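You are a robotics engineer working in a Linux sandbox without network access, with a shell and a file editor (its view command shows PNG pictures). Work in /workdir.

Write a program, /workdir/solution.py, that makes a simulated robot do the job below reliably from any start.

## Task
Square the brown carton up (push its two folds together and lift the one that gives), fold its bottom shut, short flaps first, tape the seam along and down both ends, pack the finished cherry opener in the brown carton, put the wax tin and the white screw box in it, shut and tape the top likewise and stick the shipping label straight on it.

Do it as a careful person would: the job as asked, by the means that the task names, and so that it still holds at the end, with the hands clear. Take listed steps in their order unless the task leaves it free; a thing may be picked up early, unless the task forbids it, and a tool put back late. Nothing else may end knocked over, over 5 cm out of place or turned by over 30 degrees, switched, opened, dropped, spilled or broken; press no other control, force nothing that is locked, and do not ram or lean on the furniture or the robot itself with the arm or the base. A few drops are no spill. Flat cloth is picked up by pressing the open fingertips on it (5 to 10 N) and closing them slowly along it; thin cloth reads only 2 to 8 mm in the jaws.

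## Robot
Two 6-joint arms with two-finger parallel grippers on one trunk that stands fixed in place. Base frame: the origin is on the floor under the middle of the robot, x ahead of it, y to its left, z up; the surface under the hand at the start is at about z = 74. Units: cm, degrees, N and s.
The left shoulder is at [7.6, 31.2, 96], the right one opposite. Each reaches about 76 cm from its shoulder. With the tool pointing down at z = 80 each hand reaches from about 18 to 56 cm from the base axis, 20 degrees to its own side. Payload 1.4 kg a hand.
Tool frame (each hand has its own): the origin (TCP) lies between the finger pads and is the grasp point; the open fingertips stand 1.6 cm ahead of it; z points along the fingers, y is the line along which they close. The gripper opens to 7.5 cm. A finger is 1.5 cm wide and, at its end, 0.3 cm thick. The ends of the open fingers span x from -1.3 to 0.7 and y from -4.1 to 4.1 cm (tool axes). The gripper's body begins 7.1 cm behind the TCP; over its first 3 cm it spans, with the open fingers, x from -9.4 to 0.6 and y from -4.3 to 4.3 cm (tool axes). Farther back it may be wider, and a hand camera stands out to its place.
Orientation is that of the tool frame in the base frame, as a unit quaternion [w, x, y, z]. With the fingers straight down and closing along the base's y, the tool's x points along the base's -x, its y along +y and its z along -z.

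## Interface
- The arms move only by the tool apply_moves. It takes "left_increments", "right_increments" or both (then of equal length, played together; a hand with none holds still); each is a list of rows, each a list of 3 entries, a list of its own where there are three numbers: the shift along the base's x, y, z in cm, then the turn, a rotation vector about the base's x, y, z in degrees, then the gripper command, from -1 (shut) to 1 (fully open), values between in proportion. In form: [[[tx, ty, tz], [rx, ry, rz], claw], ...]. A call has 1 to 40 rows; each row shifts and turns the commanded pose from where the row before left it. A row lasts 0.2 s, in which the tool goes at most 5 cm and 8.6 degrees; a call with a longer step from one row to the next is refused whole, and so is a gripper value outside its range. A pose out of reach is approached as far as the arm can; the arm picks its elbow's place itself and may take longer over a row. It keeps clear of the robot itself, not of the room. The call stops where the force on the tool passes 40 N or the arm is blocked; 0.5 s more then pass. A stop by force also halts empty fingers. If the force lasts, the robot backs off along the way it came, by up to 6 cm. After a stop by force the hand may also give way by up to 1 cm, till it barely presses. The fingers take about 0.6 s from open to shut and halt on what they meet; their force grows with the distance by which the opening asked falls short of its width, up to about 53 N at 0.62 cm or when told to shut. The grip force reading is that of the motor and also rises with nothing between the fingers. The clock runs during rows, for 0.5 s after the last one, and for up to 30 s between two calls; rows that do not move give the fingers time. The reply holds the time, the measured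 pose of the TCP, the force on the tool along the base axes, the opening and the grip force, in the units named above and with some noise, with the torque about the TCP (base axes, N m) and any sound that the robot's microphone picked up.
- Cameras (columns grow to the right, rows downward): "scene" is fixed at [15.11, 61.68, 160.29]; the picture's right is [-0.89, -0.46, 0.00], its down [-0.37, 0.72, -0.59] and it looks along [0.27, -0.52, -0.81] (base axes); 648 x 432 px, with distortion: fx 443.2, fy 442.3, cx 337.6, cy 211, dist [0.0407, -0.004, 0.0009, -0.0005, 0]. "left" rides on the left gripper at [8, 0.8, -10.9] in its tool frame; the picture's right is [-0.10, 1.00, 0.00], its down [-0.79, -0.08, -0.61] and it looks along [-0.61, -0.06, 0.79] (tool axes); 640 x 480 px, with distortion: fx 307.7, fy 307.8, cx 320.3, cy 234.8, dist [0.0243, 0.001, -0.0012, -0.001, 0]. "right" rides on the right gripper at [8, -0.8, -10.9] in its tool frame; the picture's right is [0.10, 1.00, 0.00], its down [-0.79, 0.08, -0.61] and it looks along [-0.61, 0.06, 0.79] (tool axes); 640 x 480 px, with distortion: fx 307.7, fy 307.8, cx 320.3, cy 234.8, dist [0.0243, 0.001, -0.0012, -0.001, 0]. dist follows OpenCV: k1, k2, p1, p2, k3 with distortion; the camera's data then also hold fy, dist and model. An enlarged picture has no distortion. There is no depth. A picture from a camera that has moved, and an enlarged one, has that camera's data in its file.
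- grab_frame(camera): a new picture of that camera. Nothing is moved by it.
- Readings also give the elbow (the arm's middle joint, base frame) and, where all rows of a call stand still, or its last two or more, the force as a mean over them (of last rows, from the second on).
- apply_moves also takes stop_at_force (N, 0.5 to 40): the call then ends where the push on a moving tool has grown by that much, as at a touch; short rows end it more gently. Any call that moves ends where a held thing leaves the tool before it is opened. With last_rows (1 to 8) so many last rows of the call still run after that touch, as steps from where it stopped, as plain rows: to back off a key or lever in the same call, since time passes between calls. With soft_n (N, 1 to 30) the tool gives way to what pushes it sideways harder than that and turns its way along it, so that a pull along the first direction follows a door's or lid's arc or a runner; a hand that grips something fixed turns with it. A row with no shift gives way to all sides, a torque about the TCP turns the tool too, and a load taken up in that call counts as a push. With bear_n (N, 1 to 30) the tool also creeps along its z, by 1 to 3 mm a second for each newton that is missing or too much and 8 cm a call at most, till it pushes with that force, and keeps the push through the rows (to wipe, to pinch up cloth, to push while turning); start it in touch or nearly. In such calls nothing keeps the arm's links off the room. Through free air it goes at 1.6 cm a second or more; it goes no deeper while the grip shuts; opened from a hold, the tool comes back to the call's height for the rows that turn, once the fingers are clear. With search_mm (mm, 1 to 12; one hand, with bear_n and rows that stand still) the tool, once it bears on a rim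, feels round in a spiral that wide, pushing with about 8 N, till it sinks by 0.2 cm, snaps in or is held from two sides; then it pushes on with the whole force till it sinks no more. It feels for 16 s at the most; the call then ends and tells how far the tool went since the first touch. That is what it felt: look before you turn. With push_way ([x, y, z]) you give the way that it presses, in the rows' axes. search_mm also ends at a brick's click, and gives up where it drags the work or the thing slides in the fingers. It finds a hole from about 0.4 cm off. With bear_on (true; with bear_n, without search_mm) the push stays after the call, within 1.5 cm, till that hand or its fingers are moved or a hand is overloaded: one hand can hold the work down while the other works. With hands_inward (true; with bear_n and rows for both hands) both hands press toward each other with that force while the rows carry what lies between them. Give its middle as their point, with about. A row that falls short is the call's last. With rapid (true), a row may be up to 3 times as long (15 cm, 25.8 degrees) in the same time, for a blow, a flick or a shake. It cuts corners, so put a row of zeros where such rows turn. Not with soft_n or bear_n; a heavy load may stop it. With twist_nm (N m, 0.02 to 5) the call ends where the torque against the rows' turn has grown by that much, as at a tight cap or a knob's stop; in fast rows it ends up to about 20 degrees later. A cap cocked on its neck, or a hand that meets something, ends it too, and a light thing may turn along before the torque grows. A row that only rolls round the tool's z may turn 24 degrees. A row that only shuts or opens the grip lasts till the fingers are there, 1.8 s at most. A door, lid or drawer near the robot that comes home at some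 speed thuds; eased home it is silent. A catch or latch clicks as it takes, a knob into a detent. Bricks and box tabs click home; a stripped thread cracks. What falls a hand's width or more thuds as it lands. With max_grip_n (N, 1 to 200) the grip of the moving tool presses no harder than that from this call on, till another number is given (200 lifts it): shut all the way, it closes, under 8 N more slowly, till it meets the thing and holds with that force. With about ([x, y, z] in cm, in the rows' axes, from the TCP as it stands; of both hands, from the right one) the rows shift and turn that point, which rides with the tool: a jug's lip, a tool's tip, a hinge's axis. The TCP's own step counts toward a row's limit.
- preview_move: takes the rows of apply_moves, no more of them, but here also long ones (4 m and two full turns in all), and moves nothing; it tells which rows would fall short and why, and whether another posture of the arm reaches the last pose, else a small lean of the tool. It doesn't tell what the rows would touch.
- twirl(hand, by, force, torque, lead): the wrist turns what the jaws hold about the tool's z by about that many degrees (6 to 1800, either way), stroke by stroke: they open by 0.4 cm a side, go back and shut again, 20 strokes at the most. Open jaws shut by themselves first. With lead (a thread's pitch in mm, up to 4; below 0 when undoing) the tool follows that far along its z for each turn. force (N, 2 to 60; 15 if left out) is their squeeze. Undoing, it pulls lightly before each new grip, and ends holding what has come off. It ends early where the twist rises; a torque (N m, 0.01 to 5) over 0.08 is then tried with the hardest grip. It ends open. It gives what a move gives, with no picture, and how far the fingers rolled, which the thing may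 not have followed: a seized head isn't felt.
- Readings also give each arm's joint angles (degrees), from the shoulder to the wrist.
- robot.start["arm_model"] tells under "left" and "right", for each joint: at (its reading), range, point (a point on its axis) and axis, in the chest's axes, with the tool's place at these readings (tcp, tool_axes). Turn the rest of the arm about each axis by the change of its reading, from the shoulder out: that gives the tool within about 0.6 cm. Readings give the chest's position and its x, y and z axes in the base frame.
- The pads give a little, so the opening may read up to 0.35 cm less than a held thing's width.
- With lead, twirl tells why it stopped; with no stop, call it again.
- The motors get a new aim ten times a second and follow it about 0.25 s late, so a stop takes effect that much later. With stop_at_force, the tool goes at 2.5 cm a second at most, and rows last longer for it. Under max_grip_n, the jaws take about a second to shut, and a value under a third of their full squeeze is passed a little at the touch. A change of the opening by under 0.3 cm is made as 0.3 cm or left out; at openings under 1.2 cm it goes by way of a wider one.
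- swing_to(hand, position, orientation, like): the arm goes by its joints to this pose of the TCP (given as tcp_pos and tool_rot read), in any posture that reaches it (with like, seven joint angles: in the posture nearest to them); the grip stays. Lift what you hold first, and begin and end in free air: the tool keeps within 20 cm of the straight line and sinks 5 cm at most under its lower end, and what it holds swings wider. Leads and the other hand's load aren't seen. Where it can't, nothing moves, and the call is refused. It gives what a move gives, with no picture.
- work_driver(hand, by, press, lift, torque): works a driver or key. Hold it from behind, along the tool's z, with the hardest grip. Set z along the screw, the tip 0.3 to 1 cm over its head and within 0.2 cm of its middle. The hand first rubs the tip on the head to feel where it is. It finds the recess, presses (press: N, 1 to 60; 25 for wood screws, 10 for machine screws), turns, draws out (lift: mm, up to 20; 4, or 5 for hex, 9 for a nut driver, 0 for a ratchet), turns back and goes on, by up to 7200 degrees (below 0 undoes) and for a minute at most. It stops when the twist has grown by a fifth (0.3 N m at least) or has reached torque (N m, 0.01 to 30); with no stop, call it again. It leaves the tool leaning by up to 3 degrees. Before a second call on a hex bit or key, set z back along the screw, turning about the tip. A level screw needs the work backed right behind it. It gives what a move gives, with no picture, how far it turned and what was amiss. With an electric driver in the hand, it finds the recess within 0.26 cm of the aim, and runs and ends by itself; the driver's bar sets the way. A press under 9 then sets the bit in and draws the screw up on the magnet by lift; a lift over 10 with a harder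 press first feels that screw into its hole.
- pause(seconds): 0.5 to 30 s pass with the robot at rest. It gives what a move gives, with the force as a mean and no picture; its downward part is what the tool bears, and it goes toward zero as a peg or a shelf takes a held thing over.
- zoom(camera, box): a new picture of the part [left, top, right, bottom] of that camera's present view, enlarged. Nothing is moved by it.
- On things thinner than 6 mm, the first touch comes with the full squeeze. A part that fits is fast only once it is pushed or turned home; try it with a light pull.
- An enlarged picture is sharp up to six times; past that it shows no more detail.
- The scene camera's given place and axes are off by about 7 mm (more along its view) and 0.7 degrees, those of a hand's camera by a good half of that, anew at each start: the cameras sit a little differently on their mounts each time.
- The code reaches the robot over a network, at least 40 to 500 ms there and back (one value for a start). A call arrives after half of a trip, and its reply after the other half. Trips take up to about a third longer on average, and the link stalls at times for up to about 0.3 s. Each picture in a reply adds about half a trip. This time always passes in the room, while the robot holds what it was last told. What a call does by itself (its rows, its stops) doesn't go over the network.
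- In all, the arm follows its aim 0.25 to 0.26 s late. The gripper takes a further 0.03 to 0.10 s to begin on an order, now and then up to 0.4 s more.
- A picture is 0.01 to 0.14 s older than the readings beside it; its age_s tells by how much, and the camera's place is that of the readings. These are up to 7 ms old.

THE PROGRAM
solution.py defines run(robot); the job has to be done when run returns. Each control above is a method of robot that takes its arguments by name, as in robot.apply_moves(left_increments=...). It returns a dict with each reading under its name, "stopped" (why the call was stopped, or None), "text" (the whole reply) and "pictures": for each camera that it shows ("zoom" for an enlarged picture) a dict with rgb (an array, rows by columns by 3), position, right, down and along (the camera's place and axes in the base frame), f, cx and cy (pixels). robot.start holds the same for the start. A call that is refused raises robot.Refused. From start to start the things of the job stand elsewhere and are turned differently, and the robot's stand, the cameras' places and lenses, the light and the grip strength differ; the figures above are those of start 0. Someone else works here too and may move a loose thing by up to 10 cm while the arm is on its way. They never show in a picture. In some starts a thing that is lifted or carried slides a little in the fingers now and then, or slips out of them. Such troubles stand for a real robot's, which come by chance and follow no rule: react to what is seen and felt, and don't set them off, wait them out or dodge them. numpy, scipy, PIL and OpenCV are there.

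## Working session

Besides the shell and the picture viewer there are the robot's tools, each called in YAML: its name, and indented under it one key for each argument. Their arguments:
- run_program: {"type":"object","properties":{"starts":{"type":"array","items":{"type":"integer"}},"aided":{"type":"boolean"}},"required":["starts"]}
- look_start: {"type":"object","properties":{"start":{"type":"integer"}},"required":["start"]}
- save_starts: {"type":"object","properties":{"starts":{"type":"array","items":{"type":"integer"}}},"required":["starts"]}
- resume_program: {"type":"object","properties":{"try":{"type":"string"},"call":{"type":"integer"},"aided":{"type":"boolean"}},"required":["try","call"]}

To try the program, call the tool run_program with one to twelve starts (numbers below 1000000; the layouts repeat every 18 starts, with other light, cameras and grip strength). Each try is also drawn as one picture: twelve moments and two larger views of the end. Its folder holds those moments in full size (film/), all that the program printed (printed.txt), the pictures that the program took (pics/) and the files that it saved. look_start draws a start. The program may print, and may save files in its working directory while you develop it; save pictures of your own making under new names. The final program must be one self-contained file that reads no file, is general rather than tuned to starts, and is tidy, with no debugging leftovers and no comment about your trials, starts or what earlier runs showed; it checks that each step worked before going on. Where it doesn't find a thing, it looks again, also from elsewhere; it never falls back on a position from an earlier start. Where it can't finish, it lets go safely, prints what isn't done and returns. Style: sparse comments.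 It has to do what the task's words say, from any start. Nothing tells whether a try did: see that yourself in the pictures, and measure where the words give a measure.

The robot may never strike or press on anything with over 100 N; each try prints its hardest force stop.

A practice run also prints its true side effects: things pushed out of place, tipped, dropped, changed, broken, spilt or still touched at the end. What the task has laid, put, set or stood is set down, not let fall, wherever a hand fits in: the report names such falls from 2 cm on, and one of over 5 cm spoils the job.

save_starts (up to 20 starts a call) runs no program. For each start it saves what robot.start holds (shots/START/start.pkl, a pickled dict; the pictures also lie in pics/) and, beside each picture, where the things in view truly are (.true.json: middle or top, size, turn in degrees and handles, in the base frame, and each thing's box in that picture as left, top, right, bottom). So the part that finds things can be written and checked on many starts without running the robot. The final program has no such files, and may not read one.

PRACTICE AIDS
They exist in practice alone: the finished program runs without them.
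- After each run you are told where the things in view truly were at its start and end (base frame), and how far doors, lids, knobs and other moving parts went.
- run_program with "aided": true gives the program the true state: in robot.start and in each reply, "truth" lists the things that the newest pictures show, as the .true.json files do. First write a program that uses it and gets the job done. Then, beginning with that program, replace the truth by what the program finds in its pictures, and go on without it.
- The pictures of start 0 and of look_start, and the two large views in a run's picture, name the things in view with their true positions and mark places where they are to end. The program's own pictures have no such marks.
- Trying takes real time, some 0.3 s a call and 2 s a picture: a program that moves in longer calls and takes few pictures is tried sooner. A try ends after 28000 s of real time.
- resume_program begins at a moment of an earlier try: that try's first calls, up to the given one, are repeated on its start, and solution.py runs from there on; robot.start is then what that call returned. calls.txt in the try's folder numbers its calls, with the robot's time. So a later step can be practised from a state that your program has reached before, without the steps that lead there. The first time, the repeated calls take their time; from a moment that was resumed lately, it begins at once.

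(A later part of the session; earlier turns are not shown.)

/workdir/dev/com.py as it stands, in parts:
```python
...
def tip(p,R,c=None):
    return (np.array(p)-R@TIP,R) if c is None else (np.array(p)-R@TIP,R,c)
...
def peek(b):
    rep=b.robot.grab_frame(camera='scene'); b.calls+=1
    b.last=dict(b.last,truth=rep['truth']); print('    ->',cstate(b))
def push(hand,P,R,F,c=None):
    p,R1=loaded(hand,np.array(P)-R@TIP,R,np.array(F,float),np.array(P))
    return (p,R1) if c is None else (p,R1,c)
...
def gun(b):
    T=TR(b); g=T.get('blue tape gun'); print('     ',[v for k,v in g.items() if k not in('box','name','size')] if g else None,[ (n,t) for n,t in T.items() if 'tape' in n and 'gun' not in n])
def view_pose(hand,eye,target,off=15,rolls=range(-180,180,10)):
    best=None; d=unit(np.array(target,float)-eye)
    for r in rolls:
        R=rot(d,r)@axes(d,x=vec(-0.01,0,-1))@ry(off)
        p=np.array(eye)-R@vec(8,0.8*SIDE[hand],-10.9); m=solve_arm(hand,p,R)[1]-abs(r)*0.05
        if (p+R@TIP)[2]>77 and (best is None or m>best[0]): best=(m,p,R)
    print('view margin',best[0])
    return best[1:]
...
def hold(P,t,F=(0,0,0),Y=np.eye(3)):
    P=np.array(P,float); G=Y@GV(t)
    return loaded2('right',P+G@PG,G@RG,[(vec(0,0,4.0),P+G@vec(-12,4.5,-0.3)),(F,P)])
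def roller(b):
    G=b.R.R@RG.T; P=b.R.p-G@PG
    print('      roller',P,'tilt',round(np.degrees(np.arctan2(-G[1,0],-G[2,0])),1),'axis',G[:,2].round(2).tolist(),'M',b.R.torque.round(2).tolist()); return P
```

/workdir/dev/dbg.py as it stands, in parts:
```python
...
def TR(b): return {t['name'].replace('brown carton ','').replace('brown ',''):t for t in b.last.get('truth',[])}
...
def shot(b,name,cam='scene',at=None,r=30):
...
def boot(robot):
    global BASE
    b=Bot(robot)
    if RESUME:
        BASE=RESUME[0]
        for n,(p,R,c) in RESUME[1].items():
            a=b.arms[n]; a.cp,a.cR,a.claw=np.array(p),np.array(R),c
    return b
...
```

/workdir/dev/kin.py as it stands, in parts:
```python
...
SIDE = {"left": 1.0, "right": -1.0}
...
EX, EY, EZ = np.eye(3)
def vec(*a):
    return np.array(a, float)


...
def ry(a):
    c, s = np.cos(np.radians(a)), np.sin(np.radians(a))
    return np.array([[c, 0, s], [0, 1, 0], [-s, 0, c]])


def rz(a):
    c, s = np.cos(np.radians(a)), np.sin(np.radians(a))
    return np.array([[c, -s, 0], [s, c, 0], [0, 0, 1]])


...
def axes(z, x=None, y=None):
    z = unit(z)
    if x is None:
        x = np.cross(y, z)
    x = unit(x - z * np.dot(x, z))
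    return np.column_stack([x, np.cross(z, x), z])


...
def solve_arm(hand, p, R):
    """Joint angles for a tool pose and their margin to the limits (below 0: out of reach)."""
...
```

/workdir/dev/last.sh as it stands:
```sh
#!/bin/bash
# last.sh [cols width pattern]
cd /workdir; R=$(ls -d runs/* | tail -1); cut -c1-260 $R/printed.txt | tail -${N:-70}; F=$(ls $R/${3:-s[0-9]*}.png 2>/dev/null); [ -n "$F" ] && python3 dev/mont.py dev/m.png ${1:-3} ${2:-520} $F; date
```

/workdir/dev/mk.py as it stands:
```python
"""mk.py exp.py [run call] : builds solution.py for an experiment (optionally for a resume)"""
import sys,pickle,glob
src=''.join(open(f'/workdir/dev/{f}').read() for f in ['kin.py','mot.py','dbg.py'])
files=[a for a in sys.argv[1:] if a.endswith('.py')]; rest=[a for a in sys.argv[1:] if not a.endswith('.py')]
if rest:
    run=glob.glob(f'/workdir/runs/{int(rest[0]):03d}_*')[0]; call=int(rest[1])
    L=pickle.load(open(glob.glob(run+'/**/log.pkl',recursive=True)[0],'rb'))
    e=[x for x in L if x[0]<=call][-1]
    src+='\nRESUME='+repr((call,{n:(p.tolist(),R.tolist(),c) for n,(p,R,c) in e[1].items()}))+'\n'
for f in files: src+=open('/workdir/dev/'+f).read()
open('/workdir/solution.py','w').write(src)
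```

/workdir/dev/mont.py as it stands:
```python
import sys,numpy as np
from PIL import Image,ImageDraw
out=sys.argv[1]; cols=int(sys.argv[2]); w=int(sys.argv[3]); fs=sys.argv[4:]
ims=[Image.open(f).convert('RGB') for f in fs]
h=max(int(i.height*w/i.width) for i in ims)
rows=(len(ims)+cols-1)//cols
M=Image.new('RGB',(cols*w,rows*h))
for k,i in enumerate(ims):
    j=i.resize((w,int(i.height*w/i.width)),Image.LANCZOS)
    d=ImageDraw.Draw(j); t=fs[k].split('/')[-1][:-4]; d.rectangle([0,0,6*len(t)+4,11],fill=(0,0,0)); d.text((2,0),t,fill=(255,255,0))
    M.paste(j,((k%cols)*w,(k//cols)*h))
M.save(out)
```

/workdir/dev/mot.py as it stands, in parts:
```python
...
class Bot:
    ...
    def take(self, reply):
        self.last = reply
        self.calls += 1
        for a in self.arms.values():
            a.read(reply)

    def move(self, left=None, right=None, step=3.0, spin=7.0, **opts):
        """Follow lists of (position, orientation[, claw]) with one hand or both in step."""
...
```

```bash
cd /workdir && dev/last.sh
```

```text
view margin 45.765472764954666
#20 t40 L[34.8 -7.1 87.4] e[0.1 -0. 0.2] r0.4 F[-0. -1. 1.] o7.51 R[44.5 -21.8 99.3] e[-1. -0.1 -2.4] r5.0 F[0. 0. -4.] o2.18  
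      roller [ 44.  -24.8  80.2] tilt 19.3 axis [-1.0, 0.0, -0.0] M [0.19, -0.01, 0.01]
    -> 22 a lw=2 lb=0 fb=-0 bb=0 lt=0 ft=0 bt=0 
      [[43.7, -25.2, 94.4], -82.0, 92, [77.8, 111.1], [[43.3, -20.6, 102.7]]] []
#23 t43 R[44.5 -21.8 95.8] e[0.5 0. 1.5] r2.4 F[-0. -0. 3.] o2.18  
      roller [ 43.8 -25.   76.8] tilt 19.8 axis [-1.0, 0.0, 0.0] M [-0.07, 0.21, 0.04]
    -> 25 press lw=2 lb=0 fb=-0 bb=0 lt=0 ft=0 bt=0 
      [[43.7, -25.3, 91.1], -82.0, 92, [74.5, 107.8], [[43.3, -20.7, 99.4]]] []
#26 t45 R[44.5 -20.5 95.7] e[0.5 -0.7 1.3] r2.6 F[-4. -3. 3.] o2.18  
      roller [ 43.8 -24.3  76.8] tilt 21.5 axis [-1.0, 0.01, 0.0] M [-0.26, 0.25, -0.02]
#27 t46 R[44.5 -18.6 95.8] e[0.5 -0.7 1.4] r2.6 F[0. -2. 3.] o2.18  
      roller [ 43.8 -22.4  76.9] tilt 21.7 axis [-1.0, 0.02, 0.01] M [-0.24, 0.07, 0.06]
#28 t47 R[44.5 -16.6 95.9] e[0.4 -0.7 1.4] r2.9 F[-0. -2. 2.] o2.18  
      roller [ 43.9 -20.5  77. ] tilt 22.1 axis [-1.0, 0.02, 0.0] M [-0.27, 0.09, 0.03]
#29 t48 R[44.6 -14.7 96. ] e[0.5 -0.8 1.5] r3.1 F[0. -2. 2.] o2.18  
      roller [ 43.9 -18.7  77.1] tilt 22.2 axis [-1.0, 0.02, -0.0] M [-0.27, -0.03, 0.09]
#30 t50 R[44.6 -12.7 96.1] e[0.4 -0.8 1.6] r2.8 F[-0. -2. 3.] o2.18  
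      roller [ 43.9 -16.7  77.2] tilt 22.2 axis [-1.0, 0.02, 0.0] M [-0.2, 0.13, 0.02]
#31 t51 R[44.6 -12.2 96. ] e[0.4 -2.4 1.5] r3.2 F[-1. -3. 3.] o2.18  {'right hand out of reach, approached as far as the arm can': 'row 2 (row 2: the arm would meet the other arm; short by 0.7 cm and 0.0 degrees)'}
      roller [ 43.9 -16.3  77.1] tilt 22.5 axis [-1.0, 0.02, -0.0] M [-0.24, 0.1, 0.0]
    -> 33 roll lw=2 lb=0 fb=-0 bb=0 lt=0 ft=0 bt=0 
      [[43.8, -16.2, 91.4], -84.0, 92, [74.7, 108.1], [[43.5, -11.1, 99.5]]] []
#34 t52 R[44.5 -12.1 96.1] e[-0.7 -4.4 -4.1] r5.2 F[-1. -1. 3.] o2.18  {'right hand out of reach, approached as far as the arm can': 'row 1 (row 1: the arm would meet the other arm; short by 0.5 cm and 1.0 degrees)'}
      roller [ 43.9 -16.2  77.2] tilt 22.5 axis [-1.0, 0.02, -0.0] M [-0.22, 0.08, 0.0]
    -> 36 up lw=2 lb=0 fb=-0 bb=0 lt=0 ft=-0 bt=0 
      [[43.7, -16.0, 91.4], -84.0, 92, [74.8, 108.1], [[43.4, -11.0, 99.5]]] []
#37 t53 R[44.5 -12.1 96.1] e[-0.6 -8.3 -5.1] r5.1 F[0. -1. 3.] o2.18  {'right hand out of reach, approached as far as the arm can': 'row 1 (row 1: the arm would meet the other arm; short by 0.7 cm and 0.0 degrees)'}
      roller [ 43.9 -16.2  77.2] tilt 22.5 axis [-1.0, 0.02, -0.0] M [-0.32, 0.04, 0.04]
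    -> 39 up lw=2 lb=0 fb=-0 bb=0 lt=0 ft=-0 bt=0 
      [[43.7, -16.0, 91.4], -84.0, 92, [74.8, 108.1], [[43.4, -10.9, 99.5]]] []
    -> 41 top lw=2 lb=0 fb=-0 bb=0 lt=0 ft=-0 bt=0 
                                                                                                                                                                                                                                                                    
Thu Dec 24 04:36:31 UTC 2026
```

View /workdir/dev/m.png

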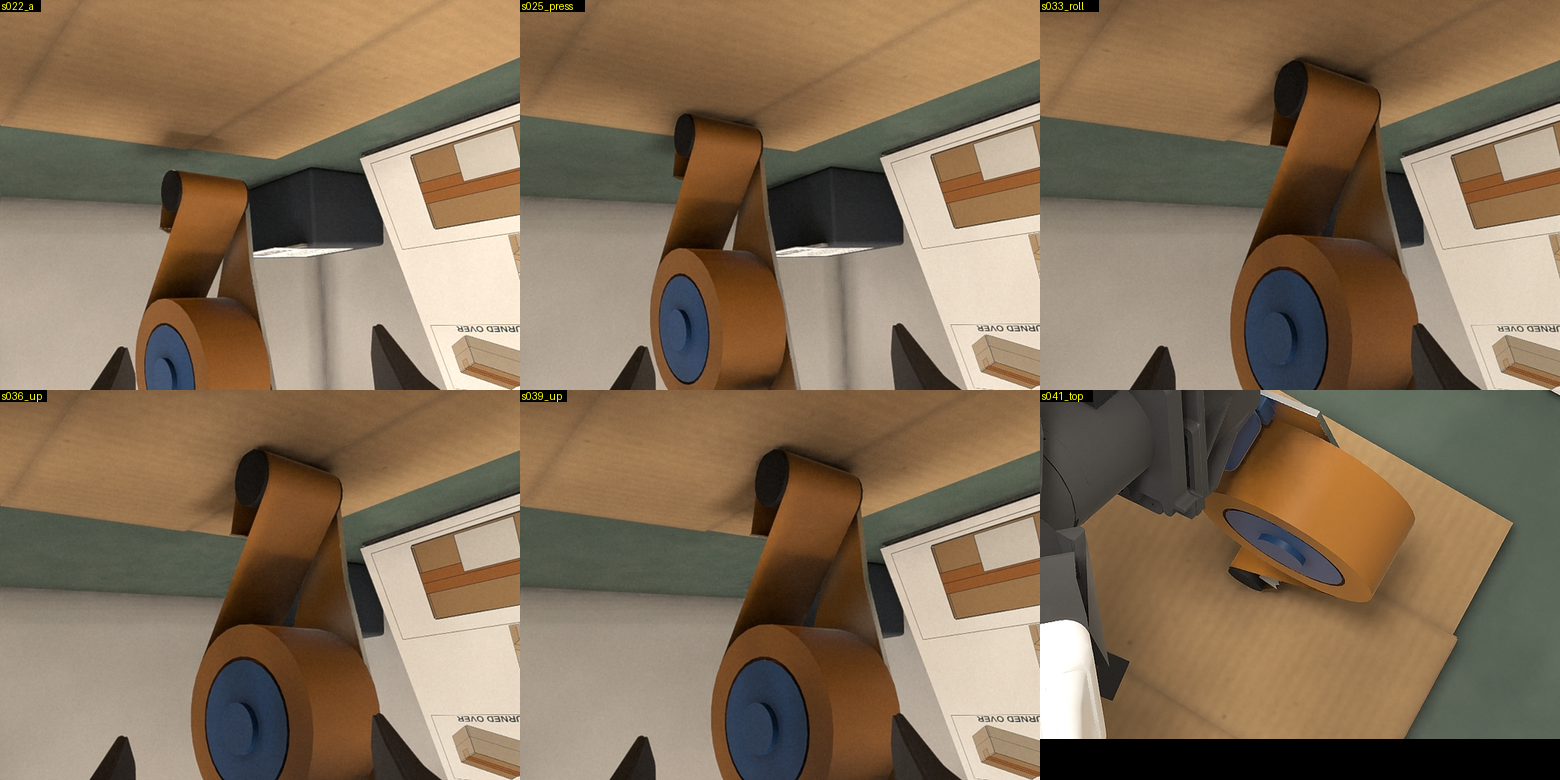

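```bash
cd /workdir && cat > dev/exp5.py <<'E'
def run(robot):
    b=boot(robot)
    b.move(left=[view_pose('left',vec(34,24,92),vec(44,-18,78))],right=[hold((44,-25,80),20)]); roller(b)
    for x,y,t,F,z in [(41,-24,45,14,76.5),(52,-24,40,14,76.5),(41,-24,-20,14,76.5),(41,-35,20,14,75.3)]:
        b.move(right=[hold((x,y,80),t)])
        b.move(right=[hold((x,y,z),t,(0,0,-F))],step=0.7); roller(b)
        b.take(robot.pause(seconds=1.5))
        b.move(right=[hold((x,y+4,z),t,(0,0,-F))],step=0.5); roller(b)
        b.move(right=[hold((x,y+5,79),t)],step=0.7); roller(b)
        shot(b,'up','left',vec(x,y+3,77),9); gun(b)
E
python3 dev/mk.py com.py exp5.py 16 19
```

```text
(no output)
```

resume_program:
  try: "runs/016_start17"
  call: 19
  aided: true

```text
start 17: the program ran to its end; ended at 99 s after 29 calls; force stops 0; side effects: tape gun is still touched; picture: runs/018_start17/film.png
truly, at the start (base frame, cm): brown carton middle [39.5, 2.2, 74.2], turned -90.0 degrees; finished cherry opener middle [39.0, 29.0, 76.0], turned 180.0 degrees; brown carton inside top [34.0, 2.2, 82.6], turned -90.0 degrees; wax tin middle [58.8, 35.8, 75.1], turned -170.0 degrees; white screw box middle [69.3, 25.4, 75.0], turned 140.0 degrees; shipping label middle [64.5, -39.0, 81.5], turned -90.0 degrees; brown carton back bottom flap middle [29.2, -14.2, 75.1], turned to 0.0 degrees (shut 90.0, open 0.0); brown carton back wall middle [39.5, -14.2, 75.1], turned to 178.0 degrees (shut 90.0, open 0.0); brown carton front bottom flap middle [29.2, 2.2, 74.2], turned to 0.0 degrees (shut 90.0, open 0.0); brown carton left wall middle [39.5, 9.0, 74.9], turned to 2.0 degrees (shut 90.0, open 0.0); brown carton left bottom flap middle [29.6, 9.0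, 74.9], turned to 0.0 degrees (shut 90.0, open 0.0); brown carton back top flap middle [49.8, -14.2, 75.1], turned to 0.0 degrees (shut 90.0, open 0.0); brown carton left top flap middle [49.4, 9.0, 74.9], turned to 0.0 degrees (shut 90.0, open 0.0); brown carton front top flap middle [49.8, 2.2, 74.2], turned to 0.0 degrees (shut 90.0, open 0.0); blue tape gun middle [40.4, -42.6, 76.9], turned 10.0 degrees; wax rag middle [53.5, 59.3, 90.1], its own corners [[42.7, 69.8, 90.1], [42.8, 49.1, 90.1], [63.7, 49.1, 90.1], [63.6, 69.9, 90.1]], 100% lying open
truly, at the end (base frame, cm): finished cherry opener middle [39.0, 29.0, 76.0], turned 180.0 degrees; brown carton inside top [34.0, 2.2, 82.6], turned -90.0 degrees; wax tin middle [58.8, 35.8, 75.1], turned -170.0 degrees; white screw box middle [69.3, 25.4, 75.0], turned 140.0 degrees; shipping label middle [64.5, -39.0, 81.5], turned -90.0 degrees; blue tape gun middle [40.2, -30.2, 92.9], turned -93.0 degrees; brown carton left wall middle [39.4, 9.0, 74.9], turned to 2.0 degrees (shut 90.0, open 0.0); brown carton left bottom flap middle [29.6, 9.0, 74.9], turned to 0.0 degrees (shut 90.0, open 0.0); brown carton front bottom flap middle [29.2, 2.2, 74.2], turned to -0.0 degrees (shut 90.0, open 0.0); brown carton left top flap middle [49.3, 9.1, 74.9], turned to 0.0 degrees (shut 90.0, open 0.0); brown carton front top flap middle [49.7, 2.3, 74.2], turned to 0.0 degrees (shut 90.0, open 0.0); brown carton back wall middle [39.5, -14.2, 75.1], turned to 178.0 degrees (shut 90.0, open 0.0); brown carton back top flap middle [49.8, -14.2, 75.1], turned to 0.4 degrees (shut 90.0, open 0.0); brown carton back bottom flap middle [29.2, -14.3, 75.1], turned to 0.0 degrees (shut 90.0, open 0.0); label feeder middle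 [67.1, -39.0, 77.7], turned -90.0 degrees; leaflet middle [72.9, -7.0, 87.3], turned -90.0 degrees
truly, parts that move: brown carton back bottom flap turns from 90 (shut) to 0 (open) degrees: 0 at the start, 0 to 0 on the way, 0 at the end; brown carton back wall turns from 90 (shut) to 0 (open) degrees: 178 at the start, 178 to 178 on the way, 178 at the end; brown carton front bottom flap turns from 90 (shut) to 0 (open) degrees: 0 at the start, 0 to 0 on the way, -0 at the end; brown carton left wall turns from 90 (shut) to 0 (open) degrees: 2 at the start, 2 to 2 on the way, 2 at the end; brown carton left bottom flap turns from 90 (shut) to 0 (open) degrees: 0 at the start, 0 to 0 on the way, 0 at the end; brown carton back top flap turns from 90 (shut) to 0 (open) degrees: 0 at the start, 0 to 0.4 on the way, 0.4 at the end; brown carton left top flap turns from 90 (shut) to 0 (open) degrees: 0 at the start, 0 to 0 on the way, 0 at the end; brown carton front top flap turns from 90 (shut) to 0 (open) degrees: 0 at the start, 0 to 0 on the way, 0 at the end
```

```bash
cd /workdir && dev/last.sh 2 600
```

```text
view margin 41.00072201163093
#20 t39 L[36.4 10.8 93. ] e[0. 0.1 0.3] r0.4 F[0. -0. -1.] o7.51 R[44.4 -21.8 99. ] e[-1.2 -0.1 -2.6] r5.4 F[1. -1. -1.] o2.18  
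      roller [ 43.7 -24.7  80. ] tilt 19.1 axis [-1.0, 0.0, 0.0] M [0.09, 0.12, 0.05]
#21 t41 R[41.5 -13.1 95.9] e[-0.3 0.2 -1.6] r3.2 F[-2. -2. -3.] o2.18  
#22 t44 R[41.9 -12.2 92.8] e[0.6 -1.2 3.7] r8.1 F[-0. 1. 11.] o2.2  
      roller [ 41.6 -22.4  76.4] tilt 42.1 axis [-1.0, -0.01, -0.01] M [-1.2, 0.29, -0.04]
#24 t48 R[41.4 -9.9 91.7] e[-0. -3.2 2.7] r13.4 F[-0. -3. 8.] o2.21  
      roller [ 40.3 -21.5  76.2] tilt 47.1 axis [-1.0, -0.0, 0.03] M [-1.45, 0.04, 0.07]
#25 t52 R[41.6 -8.2 94.4] e[-0.2 0.2 -2.1] r3.6 F[1. 0. -5.] o2.18  
      roller [ 40.8 -19.   78.4] tilt 44.2 axis [-1.0, 0.0, 0.0] M [0.31, -0.01, 0.01]
    -> 27 up lw=2 lb=0 fb=-0 bb=0 lt=0 ft=-0 bt=0 
      [[40.8, -13.4, 91.2], -88.0, 92, [75.7, 106.7], [[40.5, -5.7, 96.8]]] []
#28 t54 R[52.5 -14.5 96.9] e[-0.6 0.1 -2.2] r3.3 F[-6. -3. -3.] o2.18  
#29 t58 R[52.5 -14. 93.4] e[1.4 -0.5 5.4] r7.8 F[-2. 1. 8.] o2.2  
      roller [ 52.  -22.9  76.3] tilt 37.8 axis [-1.0, -0.01, -0.0] M [-1.01, 0.3, -0.08]
#31 t62 R[52.3 -11.6 92.6] e[0.9 -2.2 4.4] r9.1 F[0. -2. 8.] o2.2  
      roller [ 51.  -21.8  76.2] tilt 42.3 axis [-1.0, 0.01, 0.03] M [-1.36, -0.02, 0.11]
#32 t66 R[52.5 -9.6 95.3] e[-0.5 -0. -2.8] r3.8 F[0. 2. -5.] o2.18  
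      roller [ 51.7 -19.1  78.5] tilt 39.6 axis [-1.0, 0.01, 0.01] M [0.28, -0.02, -0.03]
    -> 34 up lw=2 lb=0 fb=-0 bb=0 lt=0 ft=0 bt=0 
      [[51.6, -14.7, 91.8], -89.0, 91, [75.9, 107.7], [[51.5, -7.4, 97.9]]] []
#35 t69 R[41.4 -33.8 96.6] e[-1.4 0.1 -2.8] r6.0 F[1. 1. -6.] o2.18  
#36 t74 R[41.3 -34.1 92.9] e[3. 0.4 5. ] r11.3 F[1. -3. 9.] o2.2  
      roller [ 40.5 -24.7  76.1] tilt -19.1 axis [-1.0, 0.01, 0.02] M [1.11, 0.15, 0.19]
#38 t78 R[41.6 -30.9 93.1] e[4.1 0.1 6. ] r14.4 F[-1. -3. 9.] o2.2  
      roller [ 41.2 -21.7  76.1] tilt -18.1 axis [-1.0, 0.03, 0.0] M [1.15, 0.11, 0.02]
#39 t82 R[41.4 -28.7 95.2] e[-1.6 -0. -3.4] r7.1 F[-0. -1. -5.] o2.18  
      roller [ 40.6 -18.9  78.6] tilt -20.0 axis [-1.0, -0.0, 0.01] M [-0.05, -0.09, 0.04]
    -> 41 up lw=2 lb=0 fb=-0 bb=0 lt=0 ft=0 bt=0 
      [[40.3, -28.3, 89.6], 90.0, 90, [73.0, 106.1], [[40.2, -30.1, 98.9]]] []
#42 t85 R[41.4 -31.8 98.6] e[-1.5 0.2 -3.5] r7.4 F[-1. -0. -5.] o2.18  
#43 t90 R[41.4 -31.6 94.5] e[4.4 -0.2 6.7] r15.0 F[-2. 2. 11.] o2.18  
      roller [ 40.6 -34.4  75.4] tilt 18.7 axis [-1.0, 0.0, 0.01] M [-0.13, 0.32, -0.1]
#45 t94 R[41.4 -28.4 94.4] e[3.9 -0.4 6.1] r13.7 F[0. -2. 9.] o2.18  
      roller [ 40.6 -32.3  75.5] tilt 21.9 axis [-1.0, 0.01, 0.01] M [-0.57, -0.04, 0.02]
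#46 t99 R[41.4 -26.8 97.6] e[-1.3 -0. -3.1] r6.2 F[0. -1. -4.] o2.18  
      roller [ 40.6 -29.8  78.6] tilt 19.4 axis [-1.0, -0.0, 0.01] M [0.19, -0.02, 0.0]
    -> 48 up lw=2 lb=0 fb=-0 bb=0 lt=0 ft=0 bt=0 
      [[40.2, -30.2, 92.9], -93.0, 89, [76.4, 109.5], [[40.4, -25.6, 101.3]]] []
                                                                                                                                                                                                                                                                    
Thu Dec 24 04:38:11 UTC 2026
```

View /workdir/dev/m.png

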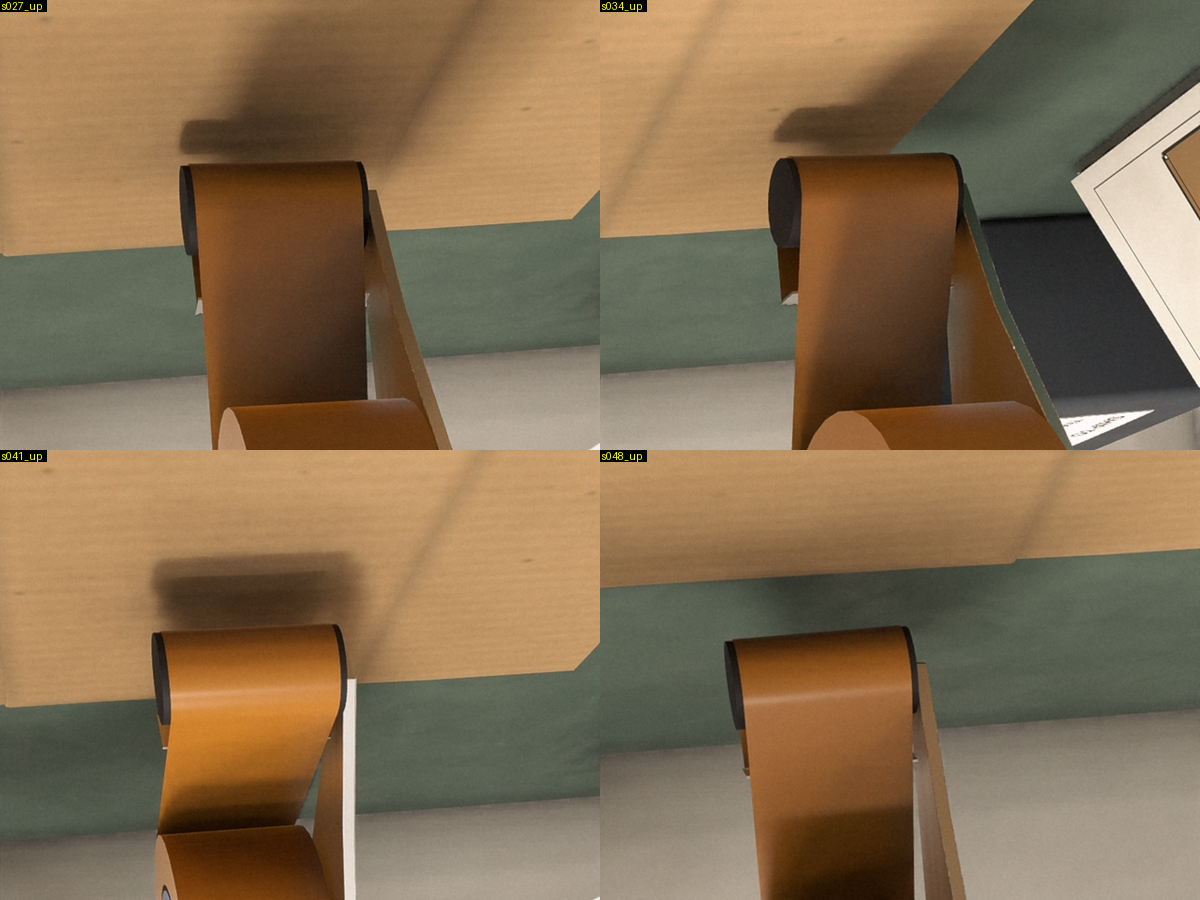

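```bash
cd /workdir
python3 - <<'E'
import sys; sys.path.insert(0,'dev')
from kin import *
np.set_printoptions(precision=0,suppress=True,linewidth=200)
TIP=vec(-0.3,0,1.6)
for al in (25,35,45):
  for sg in (1,-1):
    for xc,yc in ((36,0),(42,0),(42,6),(42,-6)):
      out=[]
      for psi,z in [(-60,88),(-45,88),(-20,84),(0,83),(15,83),(45,92),(90,88.5),(105,88.5),(120,88.5)]:
        R=ry(psi)@axes(vec(np.sin(np.radians(al)),-np.cos(np.radians(al)),0),y=sg*EZ)
        q,m=solve_arm('left',vec(xc,15.4+yc,z)-R@TIP,R); out.append(m)
      print(al,sg,xc,yc,np.array(out),R[:,0].round(1).tolist())
E
```

```text
25 1 36 0 [-94. -89. -76. -57. -31.  21.  23.  23.  11.] [-0.5, 0.4, -0.8]
25 1 42 0 [-80. -74. -59. -37. -11.  23.  23.  20.   1.] [-0.5, 0.4, -0.8]
25 1 42 6 [-97. -93. -74. -35.  10.  -1.   6.   2. -13.] [-0.5, 0.4, -0.8]
25 1 42 -6 [-66. -61. -50. -35. -16.  31.  25.  22.  20.] [-0.5, 0.4, -0.8]
25 -1 36 0 [-94. -83. -61. -32.  -3.  18.  24.  25.  17.] [0.5, -0.4, 0.8]
25 -1 42 0 [-79. -67. -45. -17.   9.  19.  24.  24.   9.] [0.5, -0.4, 0.8]
25 -1 42 6 [-93. -85. -63. -14.   8.  16.  20.   8.  -4.] [0.5, -0.4, 0.8]
25 -1 42 -6 [-64. -53. -36. -17.   0.  22.  19.  19.  20.] [0.5, -0.4, 0.8]
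35 1 36 0 [-92. -89. -79. -66. -43.  18.  33.  28.  10.] [-0.4, 0.6, -0.7]
35 1 42 0 [-79. -74. -62. -44. -19.  30.  33.  20.  -0.] [-0.4, 0.6, -0.7]
35 1 42 6 [-90. -85. -70. -43.  -8.  16.  17.   7. -11.] [-0.4, 0.6, -0.7]
35 1 42 -6 [-69. -65. -55. -40. -19.  31.  35.  32.  12.] [-0.4, 0.6, -0.7]
35 -1 36 0 [-93. -85. -66. -41. -14.  26.  33.  31.  16.] [0.4, -0.6, 0.7]
35 -1 42 0 [-79. -69. -49. -25.   0.  30.  33.  24.   7.] [0.4, -0.6, 0.7]
35 -1 42 6 [-88. -80. -57. -22.  15.  24.  27.  12.  -3.] [0.4, -0.6, 0.7]
35 -1 42 -6 [-68. -60. -44. -25.  -5.  21.  19.  19.  19.] [0.4, -0.6, 0.7]
45 1 36 0 [-91. -89. -82. -71. -50.  18.  40.  26.   8.] [-0.4, 0.7, -0.6]
45 1 42 0 [-78. -75. -66. -49. -23.  29.  38.  18.  -4.] [-0.4, 0.7, -0.6]
45 1 42 6 [-86. -83. -71. -51. -20.  25.  25.   9. -11.] [-0.4, 0.7, -0.6]
45 1 42 -6 [-70. -67. -58. -42. -19.  32.  45.  27.   4.] [-0.4, 0.7, -0.6]
45 -1 36 0 [-94. -87. -72. -51. -25.  22.  31.  29.  13.] [0.4, -0.7, 0.6]
45 -1 42 0 [-79. -72. -55. -33.  -8.  30.  31.  22.   4.] [0.4, -0.7, 0.6]
45 -1 42 6 [-86. -79. -59. -30.   2.  34.  30.  13.  -4.] [0.4, -0.7, 0.6]
45 -1 42 -6 [-72. -65. -51. -31. -10.  20.  17.  18.  12.] [0.4, -0.7, 0.6]
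```

```bash
cd /workdir && cat >> dev/com.py <<'E'
def side_pose(hand,C,Y,psi,gap,F,al=35,c=1,ψs=None):
    s=SIDE[hand]
    R=Y@ry(psi)@axes(vec(np.sin(np.radians(al)),-s*np.cos(np.radians(al)),0),y=-s*EZ)
    return push(hand,np.array(C)+Y@vec(0,s*(15.5+gap),0),R,Y@vec(0,-s*F,0.7 if F else 0),c)
def both(b,seq,**kw):
    return b.move(left=[side_pose('left',*s) for s in seq],right=[side_pose('right',*s) for s in seq],**kw)
E
cat > dev/exp6.py <<'E'
def run(robot):
    b=boot(robot); peek(b)
    T=TR(b); C=np.array(T['carton']['centre']);C[2]=74+8.6; Y=rz(T['carton']['yaw']+90); C=C+Y@vec(0,-0.5,0)
    b.move(left=[(b.L.cp+vec(0,3,10),b.L.cR)],right=[(b.R.cp+vec(0,-5,0),b.R.cR)])
    p0=28
    both(b,[(C+vec(0,0,8),Y,p0+20,5,0),(C,Y,p0,3,0)])
    both(b,[(C,Y,p0,0,0),(C,Y,p0,0,7)],step=0.8)
    shot(b,'a','scene',C,35)
    D=vec(38,0,74+14.4); I=np.eye(3)
    both(b,[(C+vec(0,0,6),Y,p0+15,0,7),((C+D)/2+vec(0,0,7),I,p0+45,0,7)],step=1.5,spin=5)
    shot(b,'a','scene',C,35)
    both(b,[(D+vec(0,0,3.5),I,p0+70,0,7),(D+vec(0,0,2),I,p0+90,0,7)],step=1.5,spin=5)
    shot(b,'a','scene',C,35)
    both(b,[(D+vec(0,0,-0.2),I,p0+90,0,7)],step=0.5)
    both(b,[(D,I,p0+90,0,0),(D,I,p0+90,3,0)],step=0.8)
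    shot(b,'a','scene',C,35)
E
python3 dev/mk.py com.py exp6.py 13 50
```

```text
(no output)
```

resume_program:
  try: "runs/013_start9"
  call: 50
  aided: true

```text
start 9: the program ran to its end; ended at 92 s after 12 calls; force stops 2, the hardest at 40 N; side effects: none; picture: runs/019_start9/film.png
truly, at the start (base frame, cm): brown carton middle [39.5, 12.2, 74.2], turned -90.0 degrees; finished cherry opener middle [39.0, 39.0, 76.0], turned 180.0 degrees; brown carton inside top [34.0, 12.2, 82.6], turned -90.0 degrees; wax tin middle [60.0, 28.4, 75.1], turned 12.0 degrees; white screw box middle [68.7, 40.5, 75.0], turned -148.0 degrees; shipping label middle [64.5, -29.0, 81.5], turned -90.0 degrees; brown carton back bottom flap middle [29.2, -4.2, 75.1], turned to 0.0 degrees (shut 90.0, open 0.0); brown carton back wall middle [39.5, -4.2, 75.1], turned to 178.0 degrees (shut 90.0, open 0.0); brown carton front bottom flap middle [29.2, 12.2, 74.2], turned to 0.0 degrees (shut 90.0, open 0.0); brown carton back top flap middle [49.8, -4.2, 75.1], turned to 0.0 degrees (shut 90.0, open 0.0); brown carton left bottom flap middle [29.6, 19.0, 74.9], turned to 0.0 degrees (shut 90.0, open 0.0); wax rag middle [53.5, 69.3, 90.1], its own corners [[42.7, 79.8, 90.1], [42.8, 59.1, 90.1], [63.7, 59.1, 90.1], [63.6, 79.9, 90.1]], 100% lying open; brown carton left wall middle [39.5, 19.0, 74.9], turned to 2.0 degrees (shut 90.0, open 0.0); brown carton front top flap middle [49.8, 12.2, 74.2], turned to 0.0 degrees (shut 90.0, open 0.0); blue tape gun middle [40.4, -32.6, 76.9], turned 10.0 degrees; brown carton left top flap middle [49.4, 19.0, 74.9], turned to 0.0 degrees (shut 90.0, open 0.0)
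truly, at the end (base frame, cm): brown carton middle [29.8, 0.2, 88.4], turned -89.0 degrees; finished cherry opener middle [39.0, 39.0, 76.0], turned 180.0 degrees; brown carton inside top [38.2, 0.4, 93.9], turned -89.0 degrees; wax tin middle [60.0, 28.4, 75.1], turned 12.0 degrees; white screw box middle [68.7, 40.5, 75.0], turned -148.0 degrees; shipping label middle [64.5, -29.0, 81.5], turned -90.0 degrees; brown carton right wall middle [38.5, -15.0, 88.4], turned to 88.4 degrees (shut 90.0, open 0.0); brown carton left wall middle [37.9, 15.3, 88.4], turned to 88.4 degrees (shut 90.0, open 0.0); brown carton left bottom flap middle [37.9, 15.3, 98.3], turned to 0.0 degrees (shut 90.0, open 0.0); brown carton right bottom flap middle [38.5, -15.0, 98.3], turned to -0.0 degrees (shut 90.0, open 0.0); brown carton right top flap middle [38.5, -15.0, 78.5], turned to -0.0 degrees (shut 90.0, open 0.0); brown carton left top flap middle [37.9, 15.3, 78.5], turned to 1.2 degrees (shut 90.0, open 0.0); blue tape gun middle [42.6, -32.2, 76.9], turned 7.0 degrees; brown carton back wall middle [46.6, 0.1, 88.4], turned to 91.6 degrees (shut 90.0, open 0.0); brown carton back bottom flap middle [46.6, 0.1, 98.7], turned to 0.0 degrees (shut 90.0, open 0.0); brown carton front bottom flap middle [29.8, 0.2, 98.7], turned to 0.6 degrees (shut 90.0, open 0.0)
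truly, parts that move: brown carton back bottom flap turns from 90 (shut) to 0 (open) degrees: 0 at the start, 0 to 0 on the way, 0 at the end; brown carton back wall turns from 90 (shut) to 0 (open) degrees: 178 at the start, 45 to 178 on the way, 91.6 at the end; brown carton front bottom flap turns from 90 (shut) to 0 (open) degrees: 0 at the start, 0 to 0.6 on the way, 0.6 at the end; brown carton back top flap turns from 90 (shut) to 0 (open) degrees: 0 at the start, -0.7 to 0 on the way, -0.7 at the end; brown carton left bottom flap turns from 90 (shut) to 0 (open) degrees: 0 at the start, 0 to 0 on the way, 0 at the end; brown carton left wall turns from 90 (shut) to 0 (open) degrees: 2 at the start, 2 to 135 on the way, 88.4 at the end; brown carton front top flap turns from 90 (shut) to 0 (open) degrees: 0 at the start, 0 to 0 on the way, 0 at the end; brown carton left top flap turns from 90 (shut) to 0 (open) degrees: 0 at the start, 0 to 3.1 on the way, 1.2 at the end
```

```bash
cd /workdir && dev/last.sh 2 700
```

```text
    -> C[38.7, -0.9, 74.2] y-90.0 t0 lw=86 lb=0 rb=-0 fb=1 bb=0 lt=1 rt=-0 bt=-1 
#52 t73 L[38.5 21.8 85.8] e[-0.2 -0.2 -0.1] r1.0 F[1. 0. -2.] o0.0 R[39.1 -22.2 95.6] e[-0. 0.6 -0. ] r1.3 F[-1. 1. 1.] o0.0  {'stops so far': '2, the hardest at 40 N'}
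#53 t77 L[37.8 18.4 83.2] e[0.1 0.1 0.1] r0.5 F[-0. -0. 2.] o7.5 R[37.8 -20.8 83.2] e[0.1 0.2 0.1] r0.5 F[1. -0. 2.] o7.45  {'stops so far': '2, the hardest at 40 N'}
#54 t79 L[37.8 15.6 83.4] e[1.3 1.6 -0.4] r4.7 F[0. 11. -0.] o7.5 R[38.1 -18.2 83.4] e[1.7 -1.4 -0.3] r5.6 F[-2. -8. -1.] o7.45  {'stops so far': '2, the hardest at 40 N'}
    -> 55 a C[39.1, -1.0, 74.2] y-89.0 t0 lw=89 lb=0 rb=-0 fb=1 bb=0 lt=1 rt=-0 bt=-1 
#56 t83 L[37.9 16. 93.8] e[0.5 1.3 -0.9] r3.7 F[-4. 8. -1.] o7.5 R[38.5 -17.8 93.3] e[1.1 -1.7 -1.3] r6.0 F[3. -11. -2.] o7.45  {'stops so far': '2, the hardest at 40 N'}
    -> 57 a C[32.5, -0.6, 86.5] y-89.0 t45 lw=88 lb=0 rb=-0 fb=1 bb=0 lt=1 rt=-0 bt=-1 
#58 t87 L[38.6 16.9 91.8] e[0.1 1.5 -0.5] r2.9 F[-4. 9. 0.] o7.5 R[38.8 -16.9 91. ] e[0.2 -1.5 -1.4] r4.4 F[-2. -9. -1.] o7.45  {'stops so far': '2, the hardest at 40 N'}
    -> 59 a C[30.0, 0.1, 90.5] y-88.0 t89 lw=88 lb=0 rb=-0 fb=1 bb=0 lt=1 rt=-0 
#60 t89 L[38.7 16.9 89.7] e[0.2 1.5 -0.5] r2.8 F[-1. 8. 1.] o7.5 R[38.8 -16.9 89.1] e[0.2 -1.5 -1.1] r4.4 F[-1. -9. -0.] o7.45  {'stops so far': '2, the hardest at 40 N'}
#61 t91 L[38.5 19.5 89.7] e[-0. -0.1 0.3] r0.8 F[1. -0. -0.] o7.5 R[38.5 -19.3 89.5] e[-0.1 0.4 0.1] r0.6 F[-1. 1. 1.] o7.45  {'stops so far': '2, the hardest at 40 N'}
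    -> 62 a C[29.8, 0.2, 88.4] y-89.0 t90 lw=88 lb=0 rb=-0 fb=1 bb=0 lt=1 rt=-0 
                                                                                                                                                                                                                                                                    
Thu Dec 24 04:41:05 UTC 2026
```

View /workdir/dev/m.png

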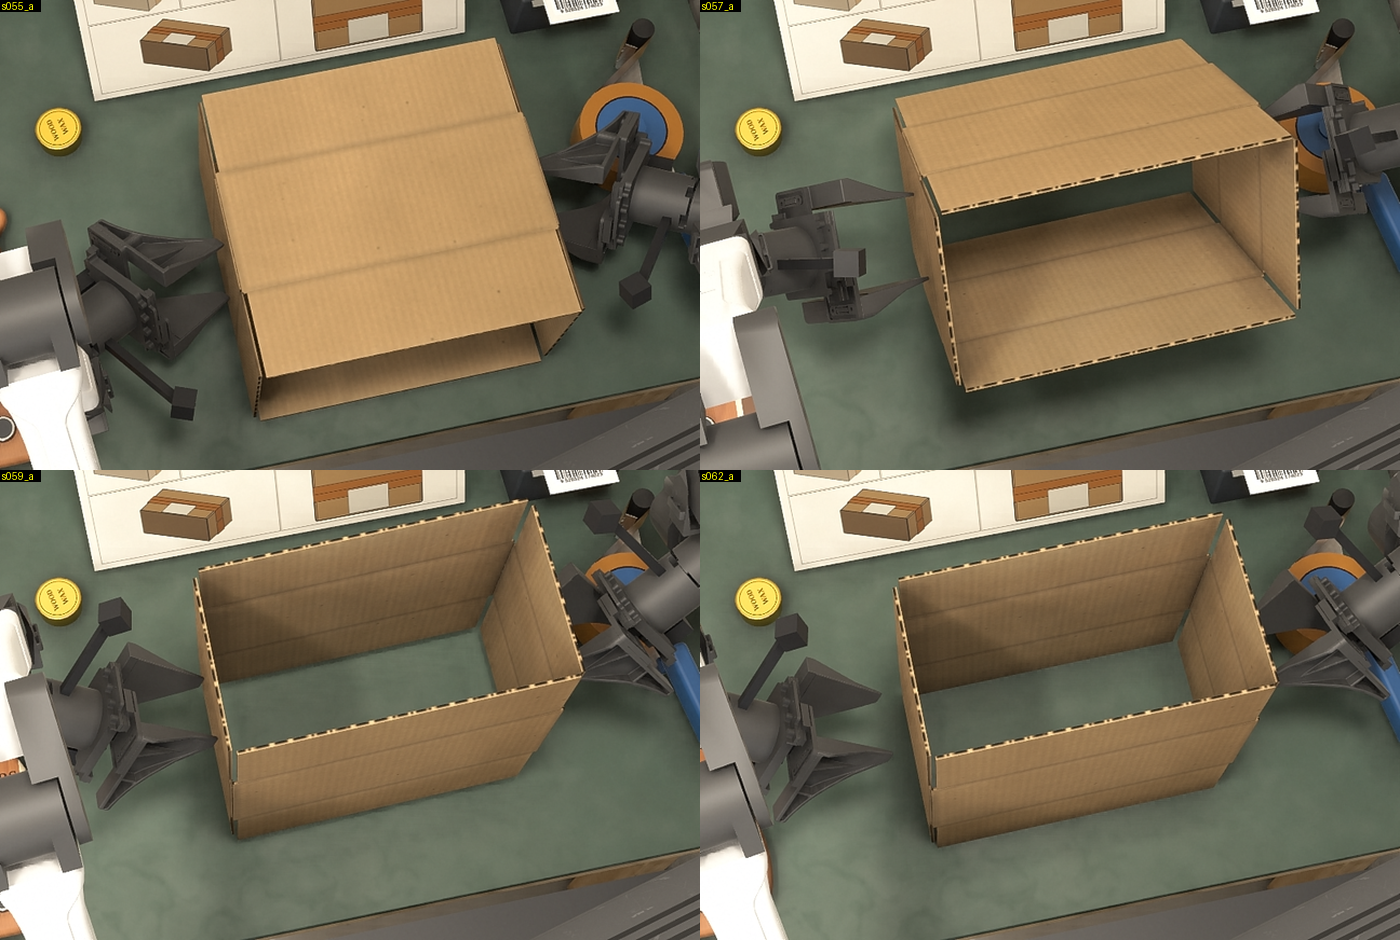

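```bash
cd /workdir
cat >> dev/com.py <<'E'
def lean(hand,psi,side,sg):
    s=SIDE[hand]; a=np.radians(side)
    return ry(psi)@axes(vec(np.cos(a),-s*np.sin(a),0),y=sg*s*EZ)
def sc(a): return np.sin(np.radians(a)),np.cos(np.radians(a))
def chk(**p):
    print('   margins',{n:np.array([solve_arm(n,w[0],w[1])[1] for w in P]).round(0).tolist() for n,P in p.items()}); return p
E
cat > dev/exp7.py <<'E'
def run(robot):
    b=boot(robot)
    C=vec(38.2,0.1,94.6)
    H=('left','right')
    b.move(**chk(**{h:[tip(C+vec(0,SIDE[h]*20,4),lean(h,85,40,-1),-1),tip(C+vec(0,SIDE[h]*21,5),lean(h,80,45,-1)@rz(-90*SIDE[h]) if (lean(h,80,45,-1)@rz(-90*SIDE[h]))[0,0]<0 else lean(h,80,45,-1)@rz(90*SIDE[h])),tip(C+vec(0,SIDE[h]*18,5.6),lean(h,80,50,1))] for h in H}))
    def sf(h,a,rho=6.3):
        s,c=sc(a); return push(h,C+vec(0,SIDE[h]*(15-rho*s+0.5*c),-0.4+rho*c+0.5*s),lean(h,80,np.interp(a,[0,60,135],[50,40,30]),1),1.5*vec(0,-SIDE[h]*c,-s))
    for A in [(0,15,30,45),(60,75,90),(105,120,135,140),(120,100,80,60)]:
        b.move(**chk(**{h:[sf(h,a) for a in A] for h in H}),step=1)
        shot(b,'s','scene',C,28)
    def lf(h,a,F=2.5):
        s,c=sc(a); rho=np.interp(a,[0,90],[6.8,5.6]); k=SIDE[h]
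        return push(h,C+vec(-k*(8.2-rho*s+0.6*c),k*np.interp(a,[30,90],[0,3]),rho*c+0.5*s),lean(h,np.interp(a,[0,90],[65 if k>0 else 90,88]),50,1),F*vec(k*c,0,-s))
    up=lambda w,d:(w[0]+d,w[1])
    b.move(**chk(**{h:[tip(C+vec(0,SIDE[h]*8,10.5),lean(h,75,50,1)),up(lf(h,0,0),vec(-2*SIDE[h],0,4)),up(lf(h,0,0),vec(-2*SIDE[h],0,0))] for h in H}))
    for A in [(0,15,30),(45,60),(75,88)]:
        b.move(**chk(**{h:[lf(h,a) for a in A] for h in H}),step=1)
        shot(b,'l','scene',C,28)
E
python3 dev/mk.py com.py exp7.py 19 62
```

```text
(no output)
```

resume_program:
  try: "runs/019_start9"
  call: 62
  aided: true

```text
start 9: the program ran to its end; ended at 123 s after 17 calls; force stops 0; side effects: none; picture: runs/020_start9/film.png
truly, at the start (base frame, cm): brown carton middle [39.5, 12.2, 74.2], turned -90.0 degrees; finished cherry opener middle [39.0, 39.0, 76.0], turned 180.0 degrees; brown carton inside top [34.0, 12.2, 82.6], turned -90.0 degrees; wax tin middle [60.0, 28.4, 75.1], turned 12.0 degrees; white screw box middle [68.7, 40.5, 75.0], turned -148.0 degrees; shipping label middle [64.5, -29.0, 81.5], turned -90.0 degrees; brown carton back bottom flap middle [29.2, -4.2, 75.1], turned to 0.0 degrees (shut 90.0, open 0.0); brown carton back wall middle [39.5, -4.2, 75.1], turned to 178.0 degrees (shut 90.0, open 0.0); brown carton front bottom flap middle [29.2, 12.2, 74.2], turned to 0.0 degrees (shut 90.0, open 0.0); brown carton back top flap middle [49.8, -4.2, 75.1], turned to 0.0 degrees (shut 90.0, open 0.0); brown carton left bottom flap middle [29.6, 19.0, 74.9], turned to 0.0 degrees (shut 90.0, open 0.0); wax rag middle [53.5, 69.3, 90.1], its own corners [[42.7, 79.8, 90.1], [42.8, 59.1, 90.1], [63.7, 59.1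, 90.1], [63.6, 79.9, 90.1]], 100% lying open; brown carton left wall middle [39.5, 19.0, 74.9], turned to 2.0 degrees (shut 90.0, open 0.0); brown carton front top flap middle [49.8, 12.2, 74.2], turned to 0.0 degrees (shut 90.0, open 0.0); blue tape gun middle [40.4, -32.6, 76.9], turned 10.0 degrees; brown carton left top flap middle [49.4, 19.0, 74.9], turned to 0.0 degrees (shut 90.0, open 0.0)
truly, at the end (base frame, cm): brown carton middle [30.0, 0.3, 88.4], turned -89.0 degrees; finished cherry opener middle [39.0, 39.0, 76.0], turned 180.0 degrees; brown carton inside top [38.5, 0.4, 93.9], turned -89.0 degrees; wax tin middle [60.0, 28.4, 75.1], turned 12.0 degrees; white screw box middle [68.7, 40.5, 75.0], turned -148.0 degrees; shipping label middle [64.5, -29.0, 81.5], turned -90.0 degrees; brown carton right bottom flap middle [38.8, -11.0, 95.1], turned to 75.3 degrees (shut 90.0, open 0.0); brown carton front bottom flap middle [30.1, 0.3, 98.7], turned to 0.6 degrees (shut 90.0, open 0.0); brown carton left bottom flap middle [38.1, 11.4, 95.6], turned to 69.3 degrees (shut 90.0, open 0.0); brown carton back bottom flap middle [46.9, 0.1, 98.7], turned to 0.0 degrees (shut 90.0, open 0.0); brown carton back wall middle [46.9, 0.1, 88.4], turned to 91.9 degrees (shut 90.0, open 0.0); brown carton right wall middle [38.8, -15.0, 88.4], turned to 88.1 degrees (shut 90.0, open 0.0); brown carton left wall middle [38.2, 15.4, 88.4], turned to 88.1 degrees (shut 90.0, open 0.0); brown carton back top flap middle [46.8, 0.1, 78.1], turned to 1.1 degrees (shut 90.0, open 0.0); brown carton front top flap middle [30.0, 0.3, 78.1], turned to -0.4 degrees (shut 90.0, open 0.0); brown carton left top flap middle [38.2, 15.3, 78.5], turned to 1.2 degrees (shut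 90.0, open 0.0)
truly, parts that move: brown carton back bottom flap turns from 90 (shut) to 0 (open) degrees: 0 at the start, 0 to 0 on the way, 0 at the end; brown carton back wall turns from 90 (shut) to 0 (open) degrees: 178 at the start, 91.3 to 178 on the way, 91.9 at the end; brown carton front bottom flap turns from 90 (shut) to 0 (open) degrees: 0 at the start, 0 to 0.6 on the way, 0.6 at the end; brown carton back top flap turns from 90 (shut) to 0 (open) degrees: 0 at the start, -0.7 to 1.2 on the way, 1.1 at the end; brown carton left bottom flap turns from 90 (shut) to 0 (open) degrees: 0 at the start, 0 to 128.4 on the way, 69.3 at the end; brown carton left wall turns from 90 (shut) to 0 (open) degrees: 2 at the start, 2 to 88.7 on the way, 88.1 at the end; brown carton front top flap turns from 90 (shut) to 0 (open) degrees: 0 at the start, -0.4 to 0 on the way, -0.4 at the end; brown carton left top flap turns from 90 (shut) to 0 (open) degrees: 0 at the start, 0 to 1.2 on the way, 1.2 at the end
```

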